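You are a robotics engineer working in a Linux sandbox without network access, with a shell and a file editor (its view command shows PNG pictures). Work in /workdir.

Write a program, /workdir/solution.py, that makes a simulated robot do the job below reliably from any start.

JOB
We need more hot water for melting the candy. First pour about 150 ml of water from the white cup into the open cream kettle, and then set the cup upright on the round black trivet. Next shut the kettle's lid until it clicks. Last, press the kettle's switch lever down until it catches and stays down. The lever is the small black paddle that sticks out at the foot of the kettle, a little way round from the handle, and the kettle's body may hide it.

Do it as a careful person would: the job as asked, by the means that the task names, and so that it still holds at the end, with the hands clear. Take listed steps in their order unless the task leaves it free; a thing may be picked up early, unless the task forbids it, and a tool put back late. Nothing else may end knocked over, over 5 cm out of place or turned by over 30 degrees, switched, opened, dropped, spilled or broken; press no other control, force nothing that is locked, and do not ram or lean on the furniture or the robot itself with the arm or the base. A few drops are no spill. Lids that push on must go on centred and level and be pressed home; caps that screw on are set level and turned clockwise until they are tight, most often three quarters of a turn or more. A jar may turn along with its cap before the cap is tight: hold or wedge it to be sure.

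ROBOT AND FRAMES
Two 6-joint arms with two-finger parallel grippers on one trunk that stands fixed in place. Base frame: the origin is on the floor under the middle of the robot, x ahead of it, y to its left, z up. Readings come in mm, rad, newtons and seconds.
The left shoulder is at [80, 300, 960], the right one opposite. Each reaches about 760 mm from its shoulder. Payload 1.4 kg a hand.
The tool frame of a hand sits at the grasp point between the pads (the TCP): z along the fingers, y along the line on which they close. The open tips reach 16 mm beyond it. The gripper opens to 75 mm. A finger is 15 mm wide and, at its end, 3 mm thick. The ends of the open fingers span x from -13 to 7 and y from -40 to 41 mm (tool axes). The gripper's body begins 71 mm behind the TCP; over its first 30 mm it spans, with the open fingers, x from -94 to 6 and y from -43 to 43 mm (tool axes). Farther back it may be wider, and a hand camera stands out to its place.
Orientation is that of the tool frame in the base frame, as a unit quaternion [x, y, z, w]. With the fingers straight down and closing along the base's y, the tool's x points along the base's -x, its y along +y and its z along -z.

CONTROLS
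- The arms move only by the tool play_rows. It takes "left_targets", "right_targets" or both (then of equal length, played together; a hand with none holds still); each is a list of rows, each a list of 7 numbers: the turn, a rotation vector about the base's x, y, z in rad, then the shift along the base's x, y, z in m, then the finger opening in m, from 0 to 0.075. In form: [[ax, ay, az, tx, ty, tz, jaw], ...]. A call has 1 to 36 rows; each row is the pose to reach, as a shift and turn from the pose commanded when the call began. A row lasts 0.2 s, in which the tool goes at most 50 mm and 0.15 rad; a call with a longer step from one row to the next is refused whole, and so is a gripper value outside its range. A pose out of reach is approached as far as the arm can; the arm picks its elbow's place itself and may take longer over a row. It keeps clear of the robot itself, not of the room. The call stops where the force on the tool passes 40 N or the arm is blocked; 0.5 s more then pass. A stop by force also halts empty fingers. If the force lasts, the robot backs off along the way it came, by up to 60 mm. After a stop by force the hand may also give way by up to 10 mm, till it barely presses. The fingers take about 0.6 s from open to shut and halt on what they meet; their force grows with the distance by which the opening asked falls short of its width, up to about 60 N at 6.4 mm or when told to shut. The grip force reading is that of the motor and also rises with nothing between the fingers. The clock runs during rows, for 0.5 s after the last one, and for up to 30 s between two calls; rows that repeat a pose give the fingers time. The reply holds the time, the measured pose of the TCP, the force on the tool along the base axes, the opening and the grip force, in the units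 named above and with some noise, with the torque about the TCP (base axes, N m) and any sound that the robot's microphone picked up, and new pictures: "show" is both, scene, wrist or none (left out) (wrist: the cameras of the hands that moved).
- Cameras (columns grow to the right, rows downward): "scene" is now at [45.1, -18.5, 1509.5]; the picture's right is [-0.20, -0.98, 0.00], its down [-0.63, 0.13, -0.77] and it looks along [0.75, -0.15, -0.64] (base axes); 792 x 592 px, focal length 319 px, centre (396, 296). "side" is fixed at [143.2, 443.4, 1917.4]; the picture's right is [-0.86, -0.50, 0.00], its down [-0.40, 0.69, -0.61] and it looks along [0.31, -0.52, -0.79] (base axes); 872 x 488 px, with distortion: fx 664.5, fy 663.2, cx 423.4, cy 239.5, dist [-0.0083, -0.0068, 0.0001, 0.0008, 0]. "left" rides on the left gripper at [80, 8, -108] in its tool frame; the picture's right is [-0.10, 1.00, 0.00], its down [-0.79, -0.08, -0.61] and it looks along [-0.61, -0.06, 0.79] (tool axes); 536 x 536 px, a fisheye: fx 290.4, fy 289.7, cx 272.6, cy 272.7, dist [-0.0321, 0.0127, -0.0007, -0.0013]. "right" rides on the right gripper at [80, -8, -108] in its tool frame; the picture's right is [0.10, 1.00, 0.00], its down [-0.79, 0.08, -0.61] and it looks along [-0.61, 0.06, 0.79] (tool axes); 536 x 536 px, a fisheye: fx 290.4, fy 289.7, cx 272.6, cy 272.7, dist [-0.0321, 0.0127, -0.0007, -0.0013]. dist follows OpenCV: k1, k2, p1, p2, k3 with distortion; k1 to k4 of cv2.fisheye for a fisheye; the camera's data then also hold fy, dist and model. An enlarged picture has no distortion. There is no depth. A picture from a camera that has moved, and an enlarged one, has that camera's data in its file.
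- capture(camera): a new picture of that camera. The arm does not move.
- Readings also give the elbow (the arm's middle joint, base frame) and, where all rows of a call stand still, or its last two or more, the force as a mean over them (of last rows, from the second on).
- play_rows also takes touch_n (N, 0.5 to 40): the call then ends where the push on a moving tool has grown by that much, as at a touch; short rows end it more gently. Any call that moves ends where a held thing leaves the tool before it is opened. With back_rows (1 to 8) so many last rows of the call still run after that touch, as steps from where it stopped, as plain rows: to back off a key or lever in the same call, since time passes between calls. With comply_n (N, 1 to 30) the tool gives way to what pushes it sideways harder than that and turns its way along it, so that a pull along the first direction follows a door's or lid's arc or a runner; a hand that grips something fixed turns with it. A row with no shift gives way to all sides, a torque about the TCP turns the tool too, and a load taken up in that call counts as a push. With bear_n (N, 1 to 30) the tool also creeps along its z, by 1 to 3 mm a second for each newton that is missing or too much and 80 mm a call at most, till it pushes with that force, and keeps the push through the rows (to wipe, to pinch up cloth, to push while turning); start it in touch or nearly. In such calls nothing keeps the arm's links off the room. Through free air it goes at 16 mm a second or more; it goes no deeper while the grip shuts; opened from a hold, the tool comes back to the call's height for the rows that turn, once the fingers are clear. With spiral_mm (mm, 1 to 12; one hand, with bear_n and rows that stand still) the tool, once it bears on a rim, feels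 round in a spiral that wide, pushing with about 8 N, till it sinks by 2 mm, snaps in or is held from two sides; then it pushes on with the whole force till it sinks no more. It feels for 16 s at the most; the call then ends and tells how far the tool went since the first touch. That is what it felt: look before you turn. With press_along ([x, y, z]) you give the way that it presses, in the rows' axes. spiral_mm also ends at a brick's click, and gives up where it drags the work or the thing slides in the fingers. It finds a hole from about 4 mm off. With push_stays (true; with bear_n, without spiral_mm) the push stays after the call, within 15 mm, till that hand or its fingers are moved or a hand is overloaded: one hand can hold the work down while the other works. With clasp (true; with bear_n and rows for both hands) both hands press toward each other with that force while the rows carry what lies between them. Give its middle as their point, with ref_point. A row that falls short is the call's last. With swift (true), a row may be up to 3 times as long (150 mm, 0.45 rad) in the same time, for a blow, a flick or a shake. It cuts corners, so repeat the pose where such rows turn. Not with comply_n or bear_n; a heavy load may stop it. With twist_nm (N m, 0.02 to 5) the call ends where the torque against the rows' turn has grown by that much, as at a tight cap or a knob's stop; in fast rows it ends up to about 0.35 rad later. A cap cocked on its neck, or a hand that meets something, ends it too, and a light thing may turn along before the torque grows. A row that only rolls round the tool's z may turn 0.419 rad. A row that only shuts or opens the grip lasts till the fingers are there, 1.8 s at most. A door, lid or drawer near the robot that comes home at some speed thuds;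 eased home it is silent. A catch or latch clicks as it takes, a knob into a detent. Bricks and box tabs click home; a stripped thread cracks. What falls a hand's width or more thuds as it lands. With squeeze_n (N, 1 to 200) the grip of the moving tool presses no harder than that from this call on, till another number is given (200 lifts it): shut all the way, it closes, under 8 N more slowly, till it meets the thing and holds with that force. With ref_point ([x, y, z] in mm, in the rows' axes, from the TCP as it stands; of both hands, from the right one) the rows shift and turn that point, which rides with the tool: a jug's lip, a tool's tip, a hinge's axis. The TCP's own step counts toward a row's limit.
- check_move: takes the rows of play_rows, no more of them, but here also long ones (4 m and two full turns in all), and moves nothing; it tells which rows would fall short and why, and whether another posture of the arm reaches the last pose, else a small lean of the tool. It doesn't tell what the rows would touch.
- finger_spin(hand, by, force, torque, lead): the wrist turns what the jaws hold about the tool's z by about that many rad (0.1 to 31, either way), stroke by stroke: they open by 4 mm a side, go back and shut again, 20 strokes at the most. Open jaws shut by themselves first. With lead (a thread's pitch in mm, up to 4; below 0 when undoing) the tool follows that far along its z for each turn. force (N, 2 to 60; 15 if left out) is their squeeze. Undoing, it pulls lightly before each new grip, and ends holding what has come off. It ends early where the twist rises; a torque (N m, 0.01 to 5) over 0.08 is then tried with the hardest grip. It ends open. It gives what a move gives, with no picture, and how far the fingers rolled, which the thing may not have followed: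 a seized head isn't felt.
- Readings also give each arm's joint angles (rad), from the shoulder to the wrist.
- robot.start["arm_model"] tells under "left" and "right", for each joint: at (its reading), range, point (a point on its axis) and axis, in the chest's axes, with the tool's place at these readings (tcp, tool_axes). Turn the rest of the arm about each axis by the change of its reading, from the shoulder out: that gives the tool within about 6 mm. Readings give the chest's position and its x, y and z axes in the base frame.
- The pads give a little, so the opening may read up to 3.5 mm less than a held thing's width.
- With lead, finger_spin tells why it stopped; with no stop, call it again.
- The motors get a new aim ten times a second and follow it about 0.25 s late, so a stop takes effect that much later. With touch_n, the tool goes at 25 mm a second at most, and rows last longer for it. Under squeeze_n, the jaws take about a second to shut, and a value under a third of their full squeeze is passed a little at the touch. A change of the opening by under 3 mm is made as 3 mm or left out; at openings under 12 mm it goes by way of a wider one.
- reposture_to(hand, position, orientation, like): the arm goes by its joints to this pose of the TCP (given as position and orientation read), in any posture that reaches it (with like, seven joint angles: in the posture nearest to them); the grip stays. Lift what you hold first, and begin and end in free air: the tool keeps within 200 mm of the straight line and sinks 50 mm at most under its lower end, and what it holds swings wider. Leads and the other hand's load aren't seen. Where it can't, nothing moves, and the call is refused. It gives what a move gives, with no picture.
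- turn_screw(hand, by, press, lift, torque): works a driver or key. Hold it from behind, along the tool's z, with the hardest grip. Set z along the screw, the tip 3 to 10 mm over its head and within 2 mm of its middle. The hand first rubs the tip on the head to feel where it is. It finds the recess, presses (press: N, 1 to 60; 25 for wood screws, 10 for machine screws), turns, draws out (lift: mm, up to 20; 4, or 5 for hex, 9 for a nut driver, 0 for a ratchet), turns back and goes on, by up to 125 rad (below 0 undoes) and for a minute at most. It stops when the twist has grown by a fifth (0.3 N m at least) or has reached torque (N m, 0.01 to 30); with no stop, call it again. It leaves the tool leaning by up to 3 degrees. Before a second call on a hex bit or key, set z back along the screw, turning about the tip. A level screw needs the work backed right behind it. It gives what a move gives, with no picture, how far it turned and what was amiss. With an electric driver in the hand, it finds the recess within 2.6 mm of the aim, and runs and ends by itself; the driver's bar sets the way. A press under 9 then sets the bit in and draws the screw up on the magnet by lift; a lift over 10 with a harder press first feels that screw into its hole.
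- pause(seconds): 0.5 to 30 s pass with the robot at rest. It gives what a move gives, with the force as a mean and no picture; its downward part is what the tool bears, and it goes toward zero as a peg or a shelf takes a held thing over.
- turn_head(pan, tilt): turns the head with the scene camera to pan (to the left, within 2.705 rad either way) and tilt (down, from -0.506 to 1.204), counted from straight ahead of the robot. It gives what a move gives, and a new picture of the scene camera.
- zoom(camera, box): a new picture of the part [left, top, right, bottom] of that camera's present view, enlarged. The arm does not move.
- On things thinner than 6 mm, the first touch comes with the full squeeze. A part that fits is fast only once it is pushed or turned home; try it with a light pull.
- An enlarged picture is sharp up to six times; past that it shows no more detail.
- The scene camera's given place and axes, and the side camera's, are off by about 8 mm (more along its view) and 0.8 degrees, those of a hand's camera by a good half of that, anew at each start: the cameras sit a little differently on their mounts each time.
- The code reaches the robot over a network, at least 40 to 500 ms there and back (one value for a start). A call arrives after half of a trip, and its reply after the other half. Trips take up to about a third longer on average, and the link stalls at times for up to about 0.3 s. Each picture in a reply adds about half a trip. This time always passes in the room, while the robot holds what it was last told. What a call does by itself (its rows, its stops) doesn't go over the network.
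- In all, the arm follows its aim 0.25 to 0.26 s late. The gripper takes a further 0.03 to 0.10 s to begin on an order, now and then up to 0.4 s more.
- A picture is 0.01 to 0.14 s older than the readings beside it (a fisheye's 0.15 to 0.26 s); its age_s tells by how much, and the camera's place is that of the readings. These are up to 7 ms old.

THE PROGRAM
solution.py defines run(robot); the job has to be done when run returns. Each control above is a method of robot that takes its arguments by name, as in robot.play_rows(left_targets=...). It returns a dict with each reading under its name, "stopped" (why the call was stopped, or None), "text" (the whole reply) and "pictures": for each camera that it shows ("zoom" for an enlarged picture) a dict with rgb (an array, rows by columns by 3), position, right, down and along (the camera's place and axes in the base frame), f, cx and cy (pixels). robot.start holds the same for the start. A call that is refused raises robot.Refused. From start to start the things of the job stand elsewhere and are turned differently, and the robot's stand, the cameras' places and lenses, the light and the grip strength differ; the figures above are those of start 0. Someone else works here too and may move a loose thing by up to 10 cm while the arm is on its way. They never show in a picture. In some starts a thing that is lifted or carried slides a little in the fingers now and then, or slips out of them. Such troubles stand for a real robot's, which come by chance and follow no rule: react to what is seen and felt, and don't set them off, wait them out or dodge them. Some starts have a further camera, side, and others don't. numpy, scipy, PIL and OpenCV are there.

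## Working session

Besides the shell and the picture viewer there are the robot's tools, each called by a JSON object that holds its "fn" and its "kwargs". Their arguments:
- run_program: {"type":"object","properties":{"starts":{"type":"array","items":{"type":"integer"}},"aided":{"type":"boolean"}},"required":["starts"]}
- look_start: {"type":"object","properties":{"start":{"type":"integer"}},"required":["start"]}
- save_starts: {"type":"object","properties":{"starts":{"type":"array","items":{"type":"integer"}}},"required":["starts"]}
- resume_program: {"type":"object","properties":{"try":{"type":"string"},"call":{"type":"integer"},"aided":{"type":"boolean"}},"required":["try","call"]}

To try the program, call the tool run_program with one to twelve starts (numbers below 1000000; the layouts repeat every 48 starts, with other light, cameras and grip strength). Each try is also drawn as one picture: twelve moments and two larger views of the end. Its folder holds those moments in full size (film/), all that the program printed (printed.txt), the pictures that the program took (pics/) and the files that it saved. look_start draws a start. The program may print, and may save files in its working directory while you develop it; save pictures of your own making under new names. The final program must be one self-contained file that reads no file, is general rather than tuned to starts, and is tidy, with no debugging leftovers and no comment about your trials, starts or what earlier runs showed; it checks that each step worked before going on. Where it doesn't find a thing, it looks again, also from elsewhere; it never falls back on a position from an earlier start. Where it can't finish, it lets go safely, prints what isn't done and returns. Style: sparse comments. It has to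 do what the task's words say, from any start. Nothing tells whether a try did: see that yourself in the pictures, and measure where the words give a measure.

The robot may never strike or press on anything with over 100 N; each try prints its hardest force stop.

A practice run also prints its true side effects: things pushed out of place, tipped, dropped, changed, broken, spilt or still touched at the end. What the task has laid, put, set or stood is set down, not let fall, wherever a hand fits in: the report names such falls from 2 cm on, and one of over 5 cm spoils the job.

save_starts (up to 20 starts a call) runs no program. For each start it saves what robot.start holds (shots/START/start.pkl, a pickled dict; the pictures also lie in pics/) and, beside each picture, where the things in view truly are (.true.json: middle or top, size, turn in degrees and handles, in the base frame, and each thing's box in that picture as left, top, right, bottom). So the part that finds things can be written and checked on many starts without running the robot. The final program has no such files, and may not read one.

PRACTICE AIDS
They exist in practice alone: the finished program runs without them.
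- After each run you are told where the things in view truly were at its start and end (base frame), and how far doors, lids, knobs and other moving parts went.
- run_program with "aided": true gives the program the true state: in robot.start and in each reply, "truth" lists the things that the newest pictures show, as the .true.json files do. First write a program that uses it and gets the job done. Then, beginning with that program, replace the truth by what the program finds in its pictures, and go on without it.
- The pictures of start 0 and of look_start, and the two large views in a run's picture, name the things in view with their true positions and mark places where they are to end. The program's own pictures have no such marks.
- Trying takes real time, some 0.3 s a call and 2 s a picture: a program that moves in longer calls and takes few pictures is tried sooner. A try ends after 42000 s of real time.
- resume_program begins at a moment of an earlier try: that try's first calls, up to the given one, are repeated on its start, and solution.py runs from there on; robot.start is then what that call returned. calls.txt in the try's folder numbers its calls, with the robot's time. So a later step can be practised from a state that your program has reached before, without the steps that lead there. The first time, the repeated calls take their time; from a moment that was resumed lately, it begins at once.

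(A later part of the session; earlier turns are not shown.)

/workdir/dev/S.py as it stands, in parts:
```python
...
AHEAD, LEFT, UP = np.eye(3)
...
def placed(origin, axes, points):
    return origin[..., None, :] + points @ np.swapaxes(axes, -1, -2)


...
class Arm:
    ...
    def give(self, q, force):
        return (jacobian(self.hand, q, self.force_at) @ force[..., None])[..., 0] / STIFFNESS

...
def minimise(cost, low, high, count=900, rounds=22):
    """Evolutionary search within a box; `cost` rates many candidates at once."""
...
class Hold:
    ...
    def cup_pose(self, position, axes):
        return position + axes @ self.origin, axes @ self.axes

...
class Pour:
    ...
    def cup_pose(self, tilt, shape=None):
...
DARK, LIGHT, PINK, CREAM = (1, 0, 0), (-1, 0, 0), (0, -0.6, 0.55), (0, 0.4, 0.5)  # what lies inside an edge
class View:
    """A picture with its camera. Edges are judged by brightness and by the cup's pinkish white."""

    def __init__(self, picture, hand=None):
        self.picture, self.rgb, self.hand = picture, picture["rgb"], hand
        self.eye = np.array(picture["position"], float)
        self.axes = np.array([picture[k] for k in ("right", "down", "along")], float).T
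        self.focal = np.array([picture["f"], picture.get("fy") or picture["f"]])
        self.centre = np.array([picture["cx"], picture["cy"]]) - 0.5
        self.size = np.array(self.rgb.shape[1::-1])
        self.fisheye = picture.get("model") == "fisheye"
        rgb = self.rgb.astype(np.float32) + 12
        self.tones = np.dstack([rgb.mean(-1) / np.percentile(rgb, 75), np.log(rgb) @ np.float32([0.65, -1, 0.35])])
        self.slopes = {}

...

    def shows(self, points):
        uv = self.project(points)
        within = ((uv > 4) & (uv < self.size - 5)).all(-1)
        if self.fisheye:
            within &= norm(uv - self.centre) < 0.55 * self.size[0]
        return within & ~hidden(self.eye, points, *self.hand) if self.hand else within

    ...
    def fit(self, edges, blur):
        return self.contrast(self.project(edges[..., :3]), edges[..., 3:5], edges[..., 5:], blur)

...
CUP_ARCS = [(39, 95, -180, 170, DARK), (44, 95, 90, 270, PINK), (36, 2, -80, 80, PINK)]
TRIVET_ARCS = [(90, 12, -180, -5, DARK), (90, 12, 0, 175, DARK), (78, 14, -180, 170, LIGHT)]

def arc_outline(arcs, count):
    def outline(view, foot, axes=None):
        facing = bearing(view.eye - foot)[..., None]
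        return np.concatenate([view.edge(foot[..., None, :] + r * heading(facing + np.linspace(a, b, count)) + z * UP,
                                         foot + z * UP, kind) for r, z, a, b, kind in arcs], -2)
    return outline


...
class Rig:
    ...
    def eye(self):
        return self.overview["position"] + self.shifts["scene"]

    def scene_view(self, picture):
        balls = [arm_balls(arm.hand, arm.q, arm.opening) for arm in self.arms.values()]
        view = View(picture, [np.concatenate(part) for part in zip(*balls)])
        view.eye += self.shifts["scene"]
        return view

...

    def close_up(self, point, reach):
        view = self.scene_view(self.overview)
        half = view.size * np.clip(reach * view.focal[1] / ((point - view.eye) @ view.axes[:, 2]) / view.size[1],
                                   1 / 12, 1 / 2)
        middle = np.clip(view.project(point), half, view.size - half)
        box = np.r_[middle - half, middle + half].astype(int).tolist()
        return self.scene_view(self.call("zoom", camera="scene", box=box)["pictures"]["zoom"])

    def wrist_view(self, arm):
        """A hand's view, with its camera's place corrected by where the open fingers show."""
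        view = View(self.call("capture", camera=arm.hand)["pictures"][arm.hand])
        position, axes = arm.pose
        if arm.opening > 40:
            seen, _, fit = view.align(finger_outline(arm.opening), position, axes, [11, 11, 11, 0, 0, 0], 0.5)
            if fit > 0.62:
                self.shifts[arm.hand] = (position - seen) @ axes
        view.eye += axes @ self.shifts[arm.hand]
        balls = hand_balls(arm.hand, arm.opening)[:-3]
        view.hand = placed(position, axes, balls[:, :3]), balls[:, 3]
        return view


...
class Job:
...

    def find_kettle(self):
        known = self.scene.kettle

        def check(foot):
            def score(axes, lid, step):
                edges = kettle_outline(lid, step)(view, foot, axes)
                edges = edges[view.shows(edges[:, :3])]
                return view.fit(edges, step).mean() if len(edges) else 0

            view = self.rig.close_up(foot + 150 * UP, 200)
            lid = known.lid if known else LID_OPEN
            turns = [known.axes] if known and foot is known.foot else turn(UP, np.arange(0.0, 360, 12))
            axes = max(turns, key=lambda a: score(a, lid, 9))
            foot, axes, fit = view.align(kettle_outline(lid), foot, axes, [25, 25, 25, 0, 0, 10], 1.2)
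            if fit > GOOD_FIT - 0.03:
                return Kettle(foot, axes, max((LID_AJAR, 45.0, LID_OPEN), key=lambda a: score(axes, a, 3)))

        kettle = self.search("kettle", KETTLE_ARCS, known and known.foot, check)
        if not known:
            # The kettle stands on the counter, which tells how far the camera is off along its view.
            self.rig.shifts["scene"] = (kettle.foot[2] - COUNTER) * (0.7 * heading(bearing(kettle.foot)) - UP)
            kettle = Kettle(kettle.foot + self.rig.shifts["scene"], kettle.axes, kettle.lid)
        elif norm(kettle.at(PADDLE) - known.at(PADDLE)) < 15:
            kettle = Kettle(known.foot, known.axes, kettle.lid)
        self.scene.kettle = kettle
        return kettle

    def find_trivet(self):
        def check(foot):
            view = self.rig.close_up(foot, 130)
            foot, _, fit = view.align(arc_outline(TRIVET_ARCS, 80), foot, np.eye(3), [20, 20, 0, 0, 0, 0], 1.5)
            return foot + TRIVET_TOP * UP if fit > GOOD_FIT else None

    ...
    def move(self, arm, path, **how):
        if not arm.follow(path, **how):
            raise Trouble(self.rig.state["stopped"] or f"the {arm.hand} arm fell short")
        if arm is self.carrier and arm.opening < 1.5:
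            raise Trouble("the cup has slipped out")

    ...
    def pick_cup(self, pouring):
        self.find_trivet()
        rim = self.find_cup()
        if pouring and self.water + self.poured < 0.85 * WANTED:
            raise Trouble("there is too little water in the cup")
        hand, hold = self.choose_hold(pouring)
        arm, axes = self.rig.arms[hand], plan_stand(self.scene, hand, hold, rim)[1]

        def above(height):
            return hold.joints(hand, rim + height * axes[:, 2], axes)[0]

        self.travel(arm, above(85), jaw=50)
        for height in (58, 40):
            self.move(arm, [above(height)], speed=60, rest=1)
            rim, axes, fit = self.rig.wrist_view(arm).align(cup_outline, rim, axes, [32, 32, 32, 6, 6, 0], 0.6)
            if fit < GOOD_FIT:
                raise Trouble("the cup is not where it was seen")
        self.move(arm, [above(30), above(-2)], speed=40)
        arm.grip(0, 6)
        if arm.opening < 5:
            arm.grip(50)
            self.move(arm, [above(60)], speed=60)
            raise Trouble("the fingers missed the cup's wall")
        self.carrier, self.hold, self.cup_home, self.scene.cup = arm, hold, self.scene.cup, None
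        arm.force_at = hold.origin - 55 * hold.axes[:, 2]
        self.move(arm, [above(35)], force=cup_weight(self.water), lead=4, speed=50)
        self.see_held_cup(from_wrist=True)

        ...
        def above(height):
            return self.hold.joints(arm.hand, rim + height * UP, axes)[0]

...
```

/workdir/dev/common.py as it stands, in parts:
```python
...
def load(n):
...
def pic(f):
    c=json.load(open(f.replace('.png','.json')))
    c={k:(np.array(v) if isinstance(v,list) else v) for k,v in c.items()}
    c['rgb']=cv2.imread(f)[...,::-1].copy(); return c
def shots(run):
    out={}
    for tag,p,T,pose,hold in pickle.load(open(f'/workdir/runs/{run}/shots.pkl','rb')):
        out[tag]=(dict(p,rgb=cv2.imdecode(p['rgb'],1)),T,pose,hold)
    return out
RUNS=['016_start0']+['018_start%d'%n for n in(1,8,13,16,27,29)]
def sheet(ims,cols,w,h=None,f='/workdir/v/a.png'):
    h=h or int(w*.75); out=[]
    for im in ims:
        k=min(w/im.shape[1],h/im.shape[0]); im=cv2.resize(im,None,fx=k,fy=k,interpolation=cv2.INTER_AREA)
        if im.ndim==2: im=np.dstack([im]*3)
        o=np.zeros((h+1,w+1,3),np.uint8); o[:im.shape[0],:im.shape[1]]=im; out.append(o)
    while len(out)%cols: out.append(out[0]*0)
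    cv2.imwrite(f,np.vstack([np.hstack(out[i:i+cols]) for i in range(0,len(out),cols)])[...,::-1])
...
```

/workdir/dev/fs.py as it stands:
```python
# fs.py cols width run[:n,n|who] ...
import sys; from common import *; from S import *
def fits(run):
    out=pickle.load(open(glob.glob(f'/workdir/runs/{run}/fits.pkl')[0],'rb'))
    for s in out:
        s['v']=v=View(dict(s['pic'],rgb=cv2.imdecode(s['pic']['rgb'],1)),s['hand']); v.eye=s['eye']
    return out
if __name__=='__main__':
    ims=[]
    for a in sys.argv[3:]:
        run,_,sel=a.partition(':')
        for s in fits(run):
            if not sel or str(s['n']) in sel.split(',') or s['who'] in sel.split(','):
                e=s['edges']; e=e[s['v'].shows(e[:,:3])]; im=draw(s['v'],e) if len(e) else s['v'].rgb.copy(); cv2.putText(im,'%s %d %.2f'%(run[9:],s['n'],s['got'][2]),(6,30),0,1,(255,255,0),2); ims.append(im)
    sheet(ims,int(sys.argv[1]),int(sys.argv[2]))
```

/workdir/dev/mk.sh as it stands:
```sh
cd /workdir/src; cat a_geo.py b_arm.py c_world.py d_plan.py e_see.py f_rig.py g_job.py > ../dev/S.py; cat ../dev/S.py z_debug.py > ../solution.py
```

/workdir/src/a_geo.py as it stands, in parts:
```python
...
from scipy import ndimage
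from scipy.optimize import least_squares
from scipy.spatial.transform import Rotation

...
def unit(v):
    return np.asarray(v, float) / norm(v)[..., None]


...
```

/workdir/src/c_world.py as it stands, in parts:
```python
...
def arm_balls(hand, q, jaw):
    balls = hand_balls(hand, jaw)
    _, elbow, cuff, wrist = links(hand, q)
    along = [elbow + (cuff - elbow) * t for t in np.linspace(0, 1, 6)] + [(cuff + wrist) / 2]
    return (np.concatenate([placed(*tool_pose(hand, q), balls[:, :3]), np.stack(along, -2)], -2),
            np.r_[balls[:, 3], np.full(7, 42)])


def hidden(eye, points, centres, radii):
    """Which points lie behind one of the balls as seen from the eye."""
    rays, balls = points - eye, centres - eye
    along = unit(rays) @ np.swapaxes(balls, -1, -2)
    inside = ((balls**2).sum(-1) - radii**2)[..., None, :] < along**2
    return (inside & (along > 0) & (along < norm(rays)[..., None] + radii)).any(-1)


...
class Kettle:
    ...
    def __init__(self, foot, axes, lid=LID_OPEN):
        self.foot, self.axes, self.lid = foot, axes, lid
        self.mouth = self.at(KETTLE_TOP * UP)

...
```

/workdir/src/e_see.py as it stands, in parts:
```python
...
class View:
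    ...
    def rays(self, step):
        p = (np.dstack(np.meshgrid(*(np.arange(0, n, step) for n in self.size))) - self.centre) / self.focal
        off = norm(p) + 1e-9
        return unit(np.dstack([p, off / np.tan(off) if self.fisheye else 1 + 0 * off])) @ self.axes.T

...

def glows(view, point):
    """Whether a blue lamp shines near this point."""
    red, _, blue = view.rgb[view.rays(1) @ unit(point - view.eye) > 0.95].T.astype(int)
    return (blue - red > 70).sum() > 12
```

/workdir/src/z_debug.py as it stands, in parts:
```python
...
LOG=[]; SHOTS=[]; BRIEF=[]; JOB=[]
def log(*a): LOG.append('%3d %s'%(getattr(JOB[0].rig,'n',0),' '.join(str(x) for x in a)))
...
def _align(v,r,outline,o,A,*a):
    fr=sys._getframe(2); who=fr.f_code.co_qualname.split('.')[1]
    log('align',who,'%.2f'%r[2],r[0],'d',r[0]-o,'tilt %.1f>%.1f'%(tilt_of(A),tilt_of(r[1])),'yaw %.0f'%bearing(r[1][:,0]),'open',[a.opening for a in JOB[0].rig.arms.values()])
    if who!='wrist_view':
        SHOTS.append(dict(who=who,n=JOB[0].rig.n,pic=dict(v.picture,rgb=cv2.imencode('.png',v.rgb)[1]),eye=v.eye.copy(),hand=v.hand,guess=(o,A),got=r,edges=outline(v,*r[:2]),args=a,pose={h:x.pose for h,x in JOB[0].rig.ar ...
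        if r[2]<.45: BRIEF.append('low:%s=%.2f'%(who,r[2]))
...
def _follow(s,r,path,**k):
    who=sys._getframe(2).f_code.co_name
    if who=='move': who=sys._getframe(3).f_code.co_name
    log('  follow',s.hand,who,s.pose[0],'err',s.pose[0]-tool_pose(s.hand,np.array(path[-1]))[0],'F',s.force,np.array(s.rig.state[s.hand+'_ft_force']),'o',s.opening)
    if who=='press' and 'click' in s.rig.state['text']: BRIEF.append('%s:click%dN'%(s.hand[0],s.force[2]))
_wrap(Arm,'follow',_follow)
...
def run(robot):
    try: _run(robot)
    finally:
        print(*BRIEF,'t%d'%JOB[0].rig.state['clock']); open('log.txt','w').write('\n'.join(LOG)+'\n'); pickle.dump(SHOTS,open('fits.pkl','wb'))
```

```bash
cd /workdir; ls runs/019_start2/pics | grep png | tr '\n' ' '; echo; cat runs/019_start2/log.txt | cut -c1-150
```

```text
000_left.png 000_right.png 000_scene.png 000_side.png 004_scene.png 005_zoom.png 006_scene.png 007_zoom.png 008_scene.png 009_zoom.png 013_right.png 016_right.png 021_right.png 024_zoom.png 025_zoom.png 031_zoom.png 032_zoom.png 033_right.png 036_zoom.png 037_zoom.png 039_zoom.png 049_zoom.png 050_zoom.png 056_zoom.png 059_left.png 061_left.png 075_zoom.png 078_left.png 080_left.png 087_left.png 
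  1   follow left travel [ 252.  481. 1073.] err [-1.  1.  0.] F [0. 0. 0.] [3. 1. 2.] o 75.0
  2   follow right travel [ 253. -480. 1073.] err [-0.  1. -0.] F [0. 0. 0.] [ 1. -0.  1.] o 75.0
  4 align find_kettle 0.48 [566. 148. 908.] d [ 2.  0. -2.] tilt 0.0>0.0 yaw 109 open [75.0, 75.0]
  6 align find_trivet 0.43 [ 519. -228.  910.] d [-1. -0.  0.] tilt 0.0>0.0 yaw -0 open [75.0, 75.0]
  8 align find_cup 0.63 [ 531.  -56. 1010.] d [-1.  0.  5.] tilt 0.0>0.0 yaw 0 open [75.0, 75.0]
  8 pour plan right 35.0 73 [-176.  -74.  -10.   15.  -33.  -52.    9.  -25.   -1.  -24.   94.   72.   51.   31.]
  8 pour plan right 30.0 55 [-168.  -62.   -6.   22.  -30.  -51.   11.  -21.   19.  -15.   97.   75.   46.   35.]
  9   follow right travel [ 551.  -90. 1093.] err [ 1. -0.  4.] F [0. 0. 0.] [-1. -1. -0.] o 50.0
 10   follow right pick_cup [ 549.  -90. 1055.] err [-1. -0. -7.] F [0. 0. 0.] [3. 1. 0.] o 50.0
 11 align wrist_view 0.83 [ 539.  -95. 1051.] d [-11.  -5.  -4.] tilt 121.0>121.0 yaw -155 open [75.0, 50.0]
 11 align pick_cup 0.53 [ 531.  -54. 1008.] d [-0.  2. -2.] tilt 0.0>2.0 yaw -65 open [75.0, 50.0]
 12   follow right pick_cup [ 549.  -86. 1043.] err [ 0.  0. -1.] F [0. 0. 0.] [-1. -1. -2.] o 50.0
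 13 align wrist_view 0.84 [ 539.  -91. 1039.] d [-11.  -5.  -4.] tilt 119.9>119.9 yaw -152 open [75.0, 50.0]
 13 align pick_cup 0.54 [ 531.  -53. 1008.] d [0. 1. 0.] tilt 2.0>2.3 yaw -65 open [75.0, 50.0]
 14   follow right pick_cup [ 550.  -87. 1008.] err [0. 0. 5.] F [0. 0. 0.] [1. 1. 2.] o 50.0
 16   follow right pick_cup [ 549.  -86. 1033.] err [-0. -0. -6.] F [ 0.  0. -5.] [ 2.  1. -6.] o 6.0
 17 align see_held_cup 0.53 [ 536.  -48. 1031.] d [ 6.  4. -5.] tilt 2.4>4.9 yaw -69 open [75.0, 6.0]
 17 water None
 17 pour plan right 30.0 47 [-164.  -57.    1.   28.  -49.  -59.   14.  -14.   11.  -17.   98.   67.   48.   29.]
 18   follow right travel [ 578.   46. 1254.] err [-4. -2.  9.] F [ 0.  0. -5.] [ -8.  -7. -12.] o 6.0
 19 align see_held_cup 0.69 [ 562.   80. 1248.] d [ 2. -2. -4.] tilt 33.6>32.8 yaw -60 open [75.0, 6.0]
 19 water 200.88897361195168
 20 align find_kettle 0.48 [565. 148. 909.] d [ 1.  1. -1.] tilt 0.0>0.0 yaw 109 open [75.0, 6.0]
 21   follow right pour [ 598.  107. 1215.] err [ 2.  0. -4.] F [ 0.  0. -3.] [ 0.  0. -1.] o 6.0
 22   follow right pour [ 580.   53. 1244.] err [ 1.  3. -6.] F [ 0.  0. -3.] [ 3.  2. -3.] o 6.0
 23   follow right travel [ 577.   46. 1261.] err [-2. -4. 10.] F [ 0.  0. -3.] [-2. -2. -5.] o 6.0
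 24 align see_held_cup 0.67 [ 561.   80. 1253.] d [-0. -0.  1.] tilt 33.9>34.2 yaw -62 open [75.0, 6.0]
 24 water 45.23844075568385
 25 align find_trivet 0.61 [ 520. -227.  910.] d [1. 2. 0.] tilt 0.0>0.0 yaw -0 open [75.0, 6.0]
 26 align see_held_cup 0.50 [ 560.   83. 1256.] d [-2.  3.  3.] tilt 34.2>35.0 yaw -63 open [75.0, 6.0]
 26 water None
 27   follow right travel [ 519. -267. 1069.] err [-0.  1. -3.] F [ 0.  0. -3.] [ 4.  1. -1.] o 6.0
 28 align find_trivet 0.42 [ 519. -228.  910.] d [-1. -2. -0.] tilt 0.0>0.0 yaw 0 open [75.0, 6.0]
 29 align see_held_cup 0.68 [ 519. -227. 1072.] d [-1. -1.  2.] tilt 0.6>2.6 yaw -81 open [75.0, 6.0]
 29 water None
 30   follow right set_cup_down [ 520. -270. 1046.] err [ 1. -1.  2.] F [ 0.  0. -3.] [ 4. -0. -1.] o 6.0
 31 align see_held_cup 0.65 [ 521. -232. 1047.] d [ 0. -2. -0.] tilt 0.5>0.4 yaw -85 open [75.0, 6.0]
 31 water None
 32   follow right set_cup_down [ 521. -265. 1028.] err [2. 1. 9.] F [ 0.  0. -3.] [ 2. -1.  1.] o 6.0
 33   follow right set_cup_down [ 521. -267. 1026.] err [ 2. -1.  8.] F [0. 0. 0.] [1. 1. 7.] o 6.0
 36   follow right set_cup_down [ 516. -266. 1067.] err [-1. -1. -5.] F [0. 0. 0.] [-1. -0. -4.] o 39.8
 37   follow right travel [ 252. -478. 1073.] err [-2.  2.  0.] F [0. 0. 0.] [ 0.  1. -0.] o 39.8
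 38 align find_cup 0.66 [ 524. -228. 1028.] d [5. 1. 5.] tilt 0.0>0.0 yaw -0 open [75.0, 39.8]
 39 align find_kettle 0.46 [565. 148. 909.] d [ 1.  0. -1.] tilt 0.0>0.0 yaw 109 open [75.0, 39.8]
 40   follow left travel [ 502.  236. 1189.] err [-0. -1. -0.] F [0. 0. 0.] [-4.  0. -1.] o 0.0
 41   follow left shut_lid [ 531.  150. 1175.] err [ 0. -1.  1.] F [0. 0. 0.] [0. 1. 2.] o 0.0
 42   follow left travel [ 254.  480. 1074.] err [ 0. -0.  1.] F [0. 0. 0.] [ 2. -0.  3.] o 0.0
 43 align find_kettle 0.52 [566. 149. 908.] d [ 1.  1. -2.] tilt 0.0>0.0 yaw 108 open [0.0, 39.8]
 44   follow left travel [ 520.  154. 1199.] err [ 0. -2. -1.] F [0. 0. 0.] [-2.  1. -0.] o 59.6
 45 align wrist_view 0.84 [ 517.  153. 1200.] d [-3. -1.  1.] tilt 119.3>119.3 yaw 160 open [59.6, 39.8]
 45 align kettle_from 0.63 [559. 162. 899.] d [ -5.  14. -11.] tilt 0.0>4.3 yaw 109 open [59.6, 39.8]
 46   follow left shut_lid [ 577.  138. 1160.] err [-0.  0.  3.] F [0. 0. 0.] [-2.  0. -0.] o 59.6
 47 align wrist_view 0.84 [ 573.  137. 1161.] d [-3. -1.  1.] tilt 118.6>118.6 yaw 160 open [59.6, 39.8]
 47 align kettle_from 0.67 [561. 163. 902.] d [1. 1. 3.] tilt 4.3>3.7 yaw 110 open [59.6, 39.8]
 48   follow left shut_lid [ 581.  141. 1140.] err [ 4. -0.  6.] F [0. 0. 0.] [ 4. -1.  5.] o 59.6
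 49   follow left shut_lid [ 581.  143. 1138.] err [4. 2. 4.] F [0. 0. 2.] [ 3. -1.  4.] o 59.6
 51   follow left press [ 580.  140. 1138.] err [-0. -0. -2.] F [0. 0. 8.] [ 0. -0.  7.] o 21.2
 52   follow left press [ 579.  140. 1134.] err [-1.  0. -5.] F [-1.  0. 12.] [-2. -1. 11.] o 21.2
 53 !! None heard: click
 53   follow left press [ 580.  139. 1132.] err [-1. -0. -7.] F [-1.  0. 14.] [ 0. -1. 14.] o 21.2
 54   follow left press [ 581.  139. 1138.] err [ 1. -0. -2.] F [0. 0. 1.] [-6.  0. -6.] o 21.2
 56   follow left shut_lid [ 529.  160. 1184.] err [ 2. -1. -7.] F [0. 0. 0.] [ 5. -1.  4.] o 60.2
 57   follow left travel [ 252.  480. 1074.] err [-1. -1.  0.] F [0. 0. 0.] [2. 2. 2.] o 60.2
 58 align find_kettle 0.50 [566. 149. 907.] d [ 1.  1. -3.] tilt 0.0>0.0 yaw 108 open [60.2, 39.8]
 59   follow left travel [ 641.  307. 1054.] err [ 2. -1.  6.] F [0. 0. 0.] [-1.  1.  2.] o 75.0
 60 align wrist_view 0.83 [ 639.  309. 1053.] d [-3.  1. -1.] tilt 113.8>113.8 yaw 61 open [75.0, 39.8]
 60 align kettle_from 0.54 [561. 146. 905.] d [-3. -2. -5.] tilt 0.0>0.7 yaw 108 open [75.0, 39.8]
 61   follow left switch_on [ 660.  254. 1001.] err [-2. -1. -5.] F [0. 0. 0.] [1. 2. 3.] o 75.0
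 62 align wrist_view 0.82 [ 657.  256. 1001.] d [-2.  1. -0.] tilt 114.2>114.2 yaw 62 open [75.0, 39.8]
 62 align kettle_from 0.52 [562. 148. 902.] d [ 1.  2. -3.] tilt 0.7>2.0 yaw 111 open [75.0, 39.8]
 63   follow left switch_on [664. 250. 981.] err [2. 0. 2.] F [0. 0. 0.] [4. 2. 3.] o 75.0
 64   follow left press [665. 250. 980.] err [ 0. -0. -2.] F [0. 0. 3.] [-1. -1.  4.] o 74.8
 65 !! None heard: click
 65   follow left press [664. 252. 969.] err [ -1.   2. -12.] F [0. 0. 6.] [6. 2. 6.] o 74.8
 66   follow left press [664. 251. 972.] err [ -1.   0. -10.] F [0. 0. 1.] [ 1. -1. -1.] o 75.0
 67   follow left switch_on [ 663.  251. 1001.] err [ 1.  1. -5.] F [0. 0. 0.] [ 4. -0. -1.] o 75.0
 68 align wrist_view 0.82 [ 660.  252. 1001.] d [-2.  1.  0.] tilt 114.7>114.7 yaw 63 open [75.0, 39.8]
 69   follow left switch_on [ 633.  310. 1039.] err [ 1. -0. -5.] F [0. 0. 0.] [-4. -2. -4.] o 75.0
 70   follow left travel [ 254.  479. 1075.] err [ 0. -1.  2.] F [0. 0. 0.] [2. 1. 3.] o 75.0
```

```bash
cd /workdir/dev; cat > t.py <<'E'
from common import *; from S import *
ims=[pic('../runs/019_start2/pics/080_left.png')['rgb'],pic('../runs/019_start2/pics/087_left.png')['rgb']]
for r in RUNS:
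    s=shots(r)
    print(r,list(s))
    for k in s:
        if 'leverdone' in k: ims.append(s[k][0]['rgb'])
sheet(ims,4,380,380)
E
python3 t.py
```

```text
016_start0 ['all', 'kettle', 'cup', 'above', 'down', 'lift', 'show', 't42', 't58', 't69', 't52', 't30', 'over', 'placed', 'knob', 'touch', 'grip', 'lever90', 'lid', 'lever35', 'leveron', 'leverdone']
018_start1 ['all', 'kettle', 'cup', 'above', 'lift', 'show', 't38', 't72', 't55', 't45', 't30', 'over', 'placed', 'knob', 'touch', 'lid', 'lever90', 'lever35', 'leveron', 'leverdone']
018_start8 ['all', 'kettle', 'cup', 'above', 'lift', 'show', 't38', 't72', 't55', 't45', 't30', 'over', 'placed', 'knob', 'touch', 'lid', 'lever90', 'lever35', 'leveron', 'leverdone']
018_start13 ['all', 'kettle', 'cup', 'above', 'lift', 'show', 't38', 't68', 't55', 't45', 't30', 'over', 'placed', 'knob', 'touch', 'lid', 'lever90', 'lever35', 'leveron', 'leverdone']
018_start16 ['all', 'kettle', 'cup', 'above', 'lift', 'show', 't38', 't72', 't55', 't45', 't30', 'over', 'placed', 'knob', 'touch', 'lid', 'lever90', 'lever35', 'leveron', 'leverdone']
018_start27 ['all', 'kettle', 'cup', 'above', 'lift', 'show', 't38', 't69', 't55', 't45', 't30', 'over', 'placed', 'knob', 'touch', 'lid', 'lever90', 'lever35', 'leveron', 'leverdone']
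018_start29 ['all', 'kettle', 'cup', 'above', 'lift', 'show', 't38', 't71', 't55', 't45', 't30', 'over', 'placed', 'knob', 'touch', 'lid', 'lever90', 'lever35', 'leveron', 'leverdone']
```

View /workdir/v/a.png

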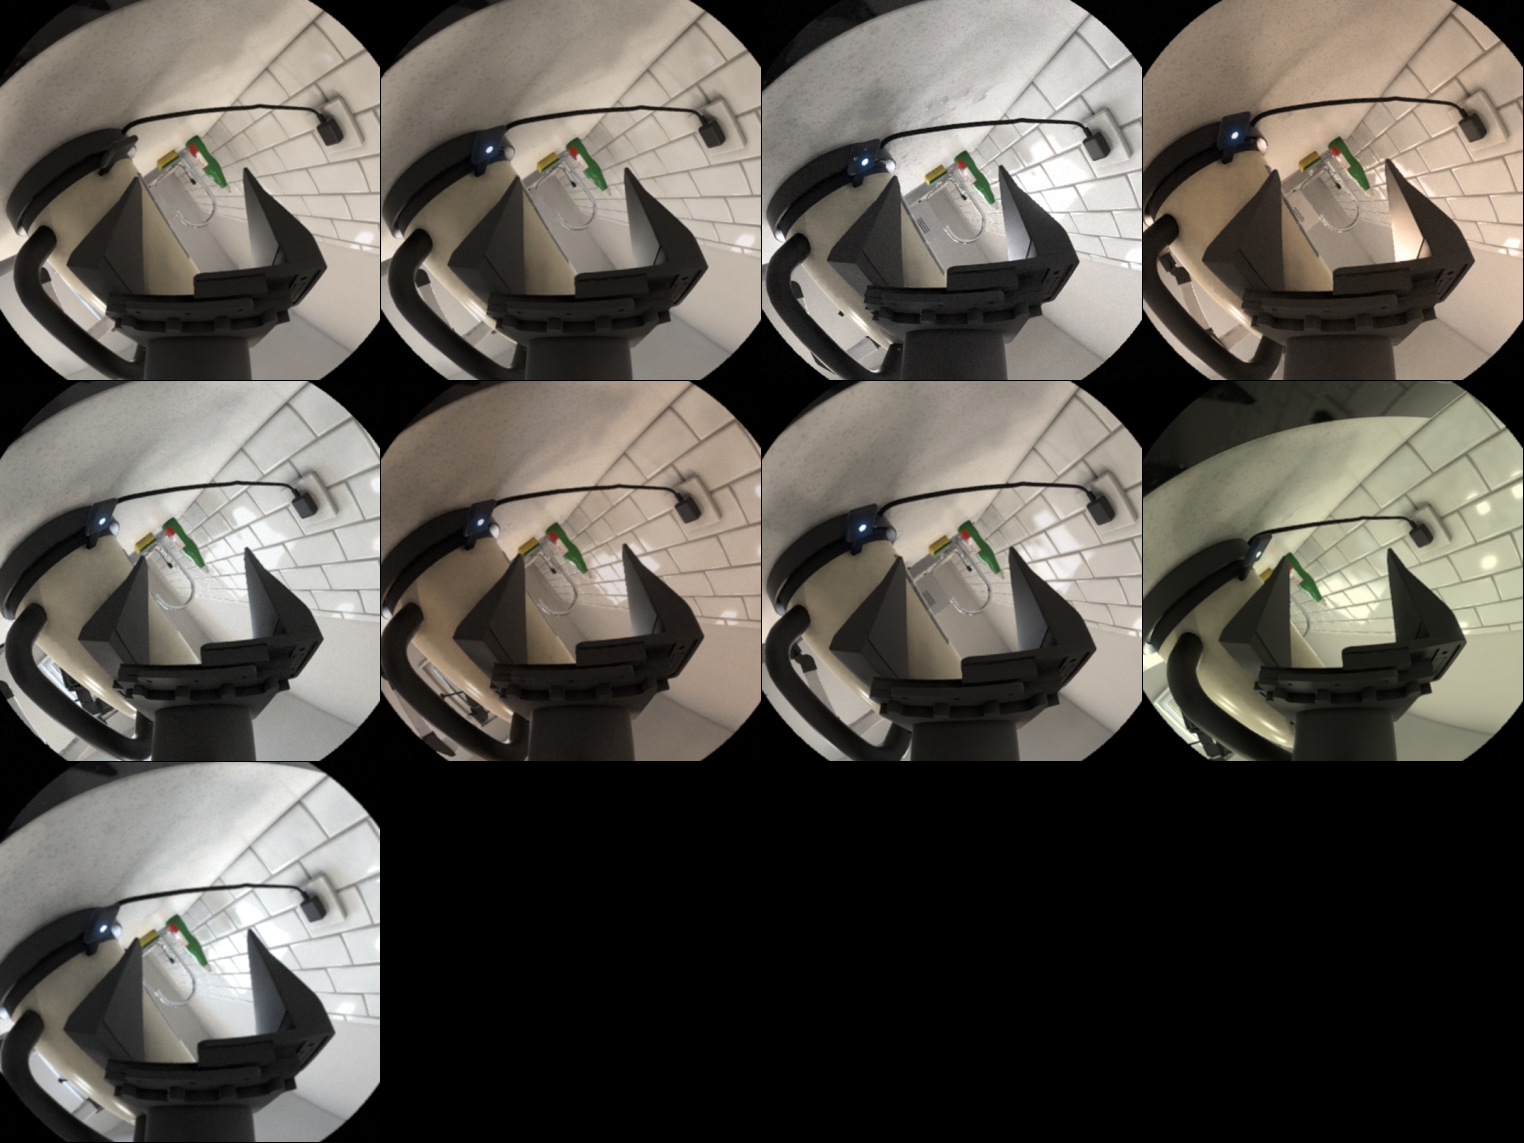

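```bash
cd /workdir/dev; cat > t.py <<'E'
from common import *; from S import *
ims=[('019 before',pic('../runs/019_start2/pics/080_left.png')['rgb']),('019 after',pic('../runs/019_start2/pics/087_left.png')['rgb'])]
for r in RUNS:
    s=shots(r)
    for k in ('lever35','leverdone'): ims.append((r+k,s[k][0]['rgb']))
for n,im in ims:
    b=np.log(cv2.GaussianBlur(im,(0,0),1.5)+12.0)@[-1,0,1]
    w=b[130:310,70:250]
    print(n,'%.2f %.2f'%(np.sort(w.ravel())[-30],np.median(w)),((w-np.median(w))>.35).sum())
E
python3 t.py
```

```text
019 before -0.04 -0.16 0
019 after 0.60 -0.15 996
016_start0lever35 0.06 -0.05 0
016_start0leverdone 0.73 -0.04 710
018_start1lever35 -0.07 -0.27 0
018_start1leverdone 0.64 -0.27 1399
018_start8lever35 0.10 -0.05 0
018_start8leverdone 0.47 -0.05 376
018_start13lever35 -0.04 -0.22 0
018_start13leverdone 0.49 -0.21 693
018_start16lever35 0.05 -0.13 0
018_start16leverdone 0.72 -0.13 1184
018_start27lever35 -0.05 -0.16 0
018_start27leverdone 0.20 -0.16 41
018_start29lever35 0.08 -0.02 0
018_start29leverdone 0.52 -0.01 459
```

```bash
cd /workdir/dev; python3 - <<'E'
import re
p='../src/e_see.py'; s=open(p).read()
s=s[:s.index('def glows')]+'''def glows(view, point):
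    """Whether a blue lamp shines near this point."""
    blue = np.log(cv2.GaussianBlur(view.rgb, (0, 0), 1.5) + 12.0) @ [-1, 0, 1]
    blue = blue[view.rays(1) @ unit(point - view.eye) > 0.96]
    return (blue > np.median(blue) + 0.3).sum() > 25
'''
open(p,'w').write(s)
p='../src/a_geo.py'; s=open(p).read()
s=s.replace("from scipy.optimize import least_squares\n",""); open(p,'w').write(s)
E
sh mk.sh; python3 fs.py 2 700 019_start2:6,28
```

```text
(no output)
```

View /workdir/v/a.png

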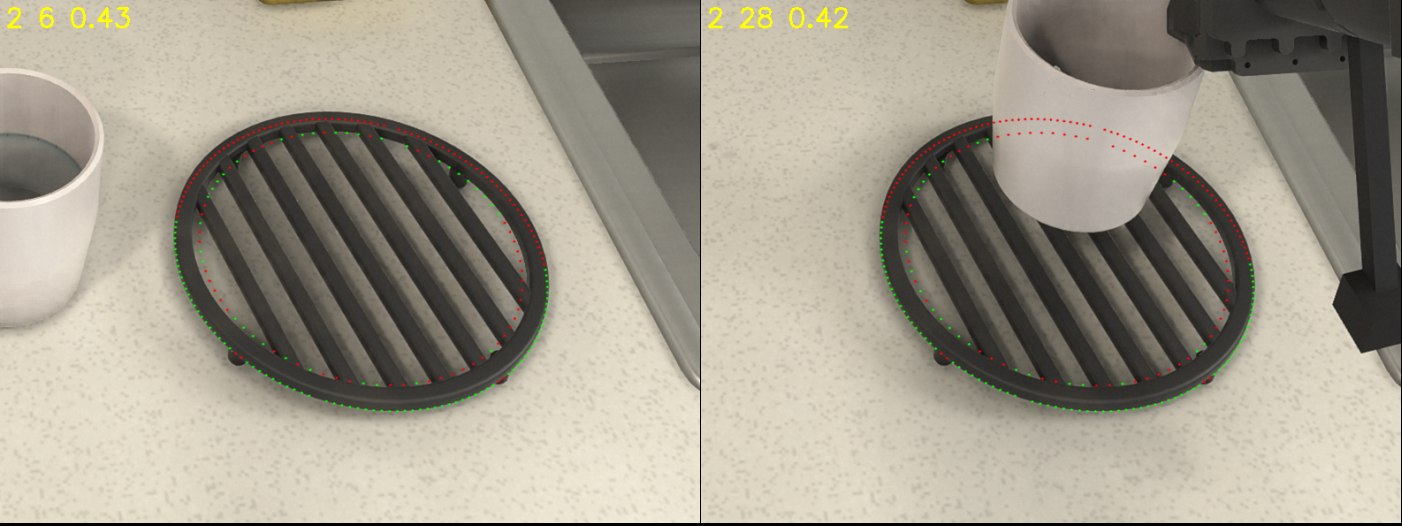

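```bash
cd /workdir/dev; cat > t.py <<'E'
from fs import *
F=[s for s in fits('019_start2') if s['who']=='find_trivet']
for s in F[:2]:
    v=s['v']; foot=s['got'][0]
    def arcs(x): return [(x[0],x[1],-80,80,DARK),(x[0],24-x[1],100,260,DARK),(x[2],x[3],-80,80,LIGHT),(x[2],x[4],100,260,LIGHT)]
    def cost(X): return np.array([-v.fit(arc_outline(arcs(x),50)(v,foot+[x[5],x[6],0]),2.5).mean() for x in X])
    x,c=minimise(cost,[85,3,76,8,3,-8,-8],[95,14,86,20,18,8,8],400,30)
    print(x,c,foot+[x[5],x[6],0],v.fit(arc_outline(arcs(x),50)(v,foot+[x[5],x[6],0]),2.5).reshape(4,-1).mean(1))
print(load(2)[1]['trivet'] if 'trivet' in load(2)[1] else load(2)[1].keys())
E
python3 t.py
```

```text
[90.4  9.1 81.9 15.   8.3  2.2 -0.5] -0.6713369195995925 [ 521.6 -228.9  910. ] [0.8 0.9 0.5 0.5]
[90.6  9.4 81.9 14.9  7.6  1.6 -2.1] -0.41697538275683443 [ 521.6 -229.   910. ] [0.8 0.3 0.5 0.1]
{'name': 'trivet', 'centre': [514.0, -225.0, 919.0], 'size': [180.0, 180.0, 18.0], 'yaw': 12.0, 'tilt': 0, 'foot_top_z': [910.0, 928.0], 'box': [-27, 299, 41, 366], 'boxes': {'left': [-27, 299, 41, 366], 'right': [442, 333, 471, 368], 'scene': [430, 344, 509, 407], 'side': [433, 119, 532, 202]}}
```

```bash
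cd /workdir/dev; cat > ed.py <<'E'
def sub(f,a,b,n=1):
    p='/workdir/src/'+f+'.py'; s=open(p).read()
    assert s.count(a)==n,(f,a,s.count(a))
    open(p,'w').write(s.replace(a,b))
E
python3 - <<'E'
from ed import sub
sub('e_see',"TRIVET_ARCS = [(90, 12, -180, -5, DARK), (90, 12, 0, 175, DARK), (78, 14, -180, 170, LIGHT)]",
"TRIVET_ARCS = [(90.4, 9, -80, 80, DARK), (90.4, 15, 100, 260, DARK), (82, 15, -80, 80, LIGHT), (82, 8, 100, 260, LIGHT)]")
sub('e_see',"""    def shows(self, points):""","""    def screen(self, centres, radii):
        \"\"\"Notes balls that stand in the way.\"\"\"
        self.balls = np.vstack([self.balls, np.c_[centres, radii]])

    def shows(self, points):""")
sub('e_see',"return within & ~hidden(self.eye, points, *self.hand) if self.hand else within","return within & ~hidden(self.eye, points, self.balls[:, :3], self.balls[:, 3])")
sub('e_see',"""    def __init__(self, picture, hand=None):
        self.picture, self.rgb, self.hand = picture, picture["rgb"], hand""","""    def __init__(self, picture):
        self.picture, self.rgb, self.balls = picture, picture["rgb"], np.zeros((0, 4))""")
sub('f_rig',"""        balls = [arm_balls(arm.hand, arm.q, arm.opening) for arm in self.arms.values()]
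        view = View(picture, [np.concatenate(part) for part in zip(*balls)])
        view.eye += self.shifts["scene"]
""","""        view = View(picture)
        view.eye += self.shifts["scene"]
        for arm in self.arms.values():
            view.screen(*arm_balls(arm.hand, arm.q, arm.opening))
""")
sub('f_rig',"view.hand = placed(position, axes, balls[:, :3]), balls[:, 3]","view.screen(placed(position, axes, balls[:, :3]), balls[:, 3])")
sub('g_job',"""    def find_kettle(self):""","""    def close_up(self, point, reach):
        \"\"\"An enlarged view of something that the cup may hide in part.\"\"\"
        view = self.rig.close_up(point, reach)
        if self.carrier or self.scene.cup is not None:
            pose = self.hold.cup_pose(*self.carrier.pose) if self.carrier else (self.scene.cup, np.eye(3))
            view.screen(placed(*pose, np.outer([-20, -70], UP)), [48, 45])
        return view

    def find_kettle(self):""")
sub('g_job',"view = self.rig.close_up(foot + 150 * UP, 200)","view = self.close_up(foot + 150 * UP, 200)")
sub('g_job',"view = self.rig.close_up(foot, 130)","view = self.close_up(foot, 130)")
sub('g_job',"""        self.move(arm, [above(30), above(-2)], speed=40)
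""","""        self.move(arm, [above(30), above(10)], speed=40)
        self.move(arm, [above(-2)], speed=25)
""")
sub('z_debug',"hand=v.hand","balls=v.balls")
sub('z_debug',"    if who=='press' and","    MOVES.append((s.hand,who,s.aim,s.q,s.drag,s.give(s.q,s.force),k.get('free',True) and r))\n    if who=='press' and")
sub('z_debug',"LOG=[];","MOVES=[]; LOG=[];")
sub('z_debug',"pickle.dump(SHOTS,","pickle.dump(MOVES,open('moves.pkl','wb')); pickle.dump(SHOTS,")
E
sed -i "s/,s\['hand'\]); v.eye=s\['eye'\]/); v.eye=s['eye']; v.balls=s['balls'] if 'balls' in s else np.c_[s['hand'][0],s['hand'][1]]/" fs.py; sh mk.sh; python3 -c "import S"
```

```text
(no output)
```

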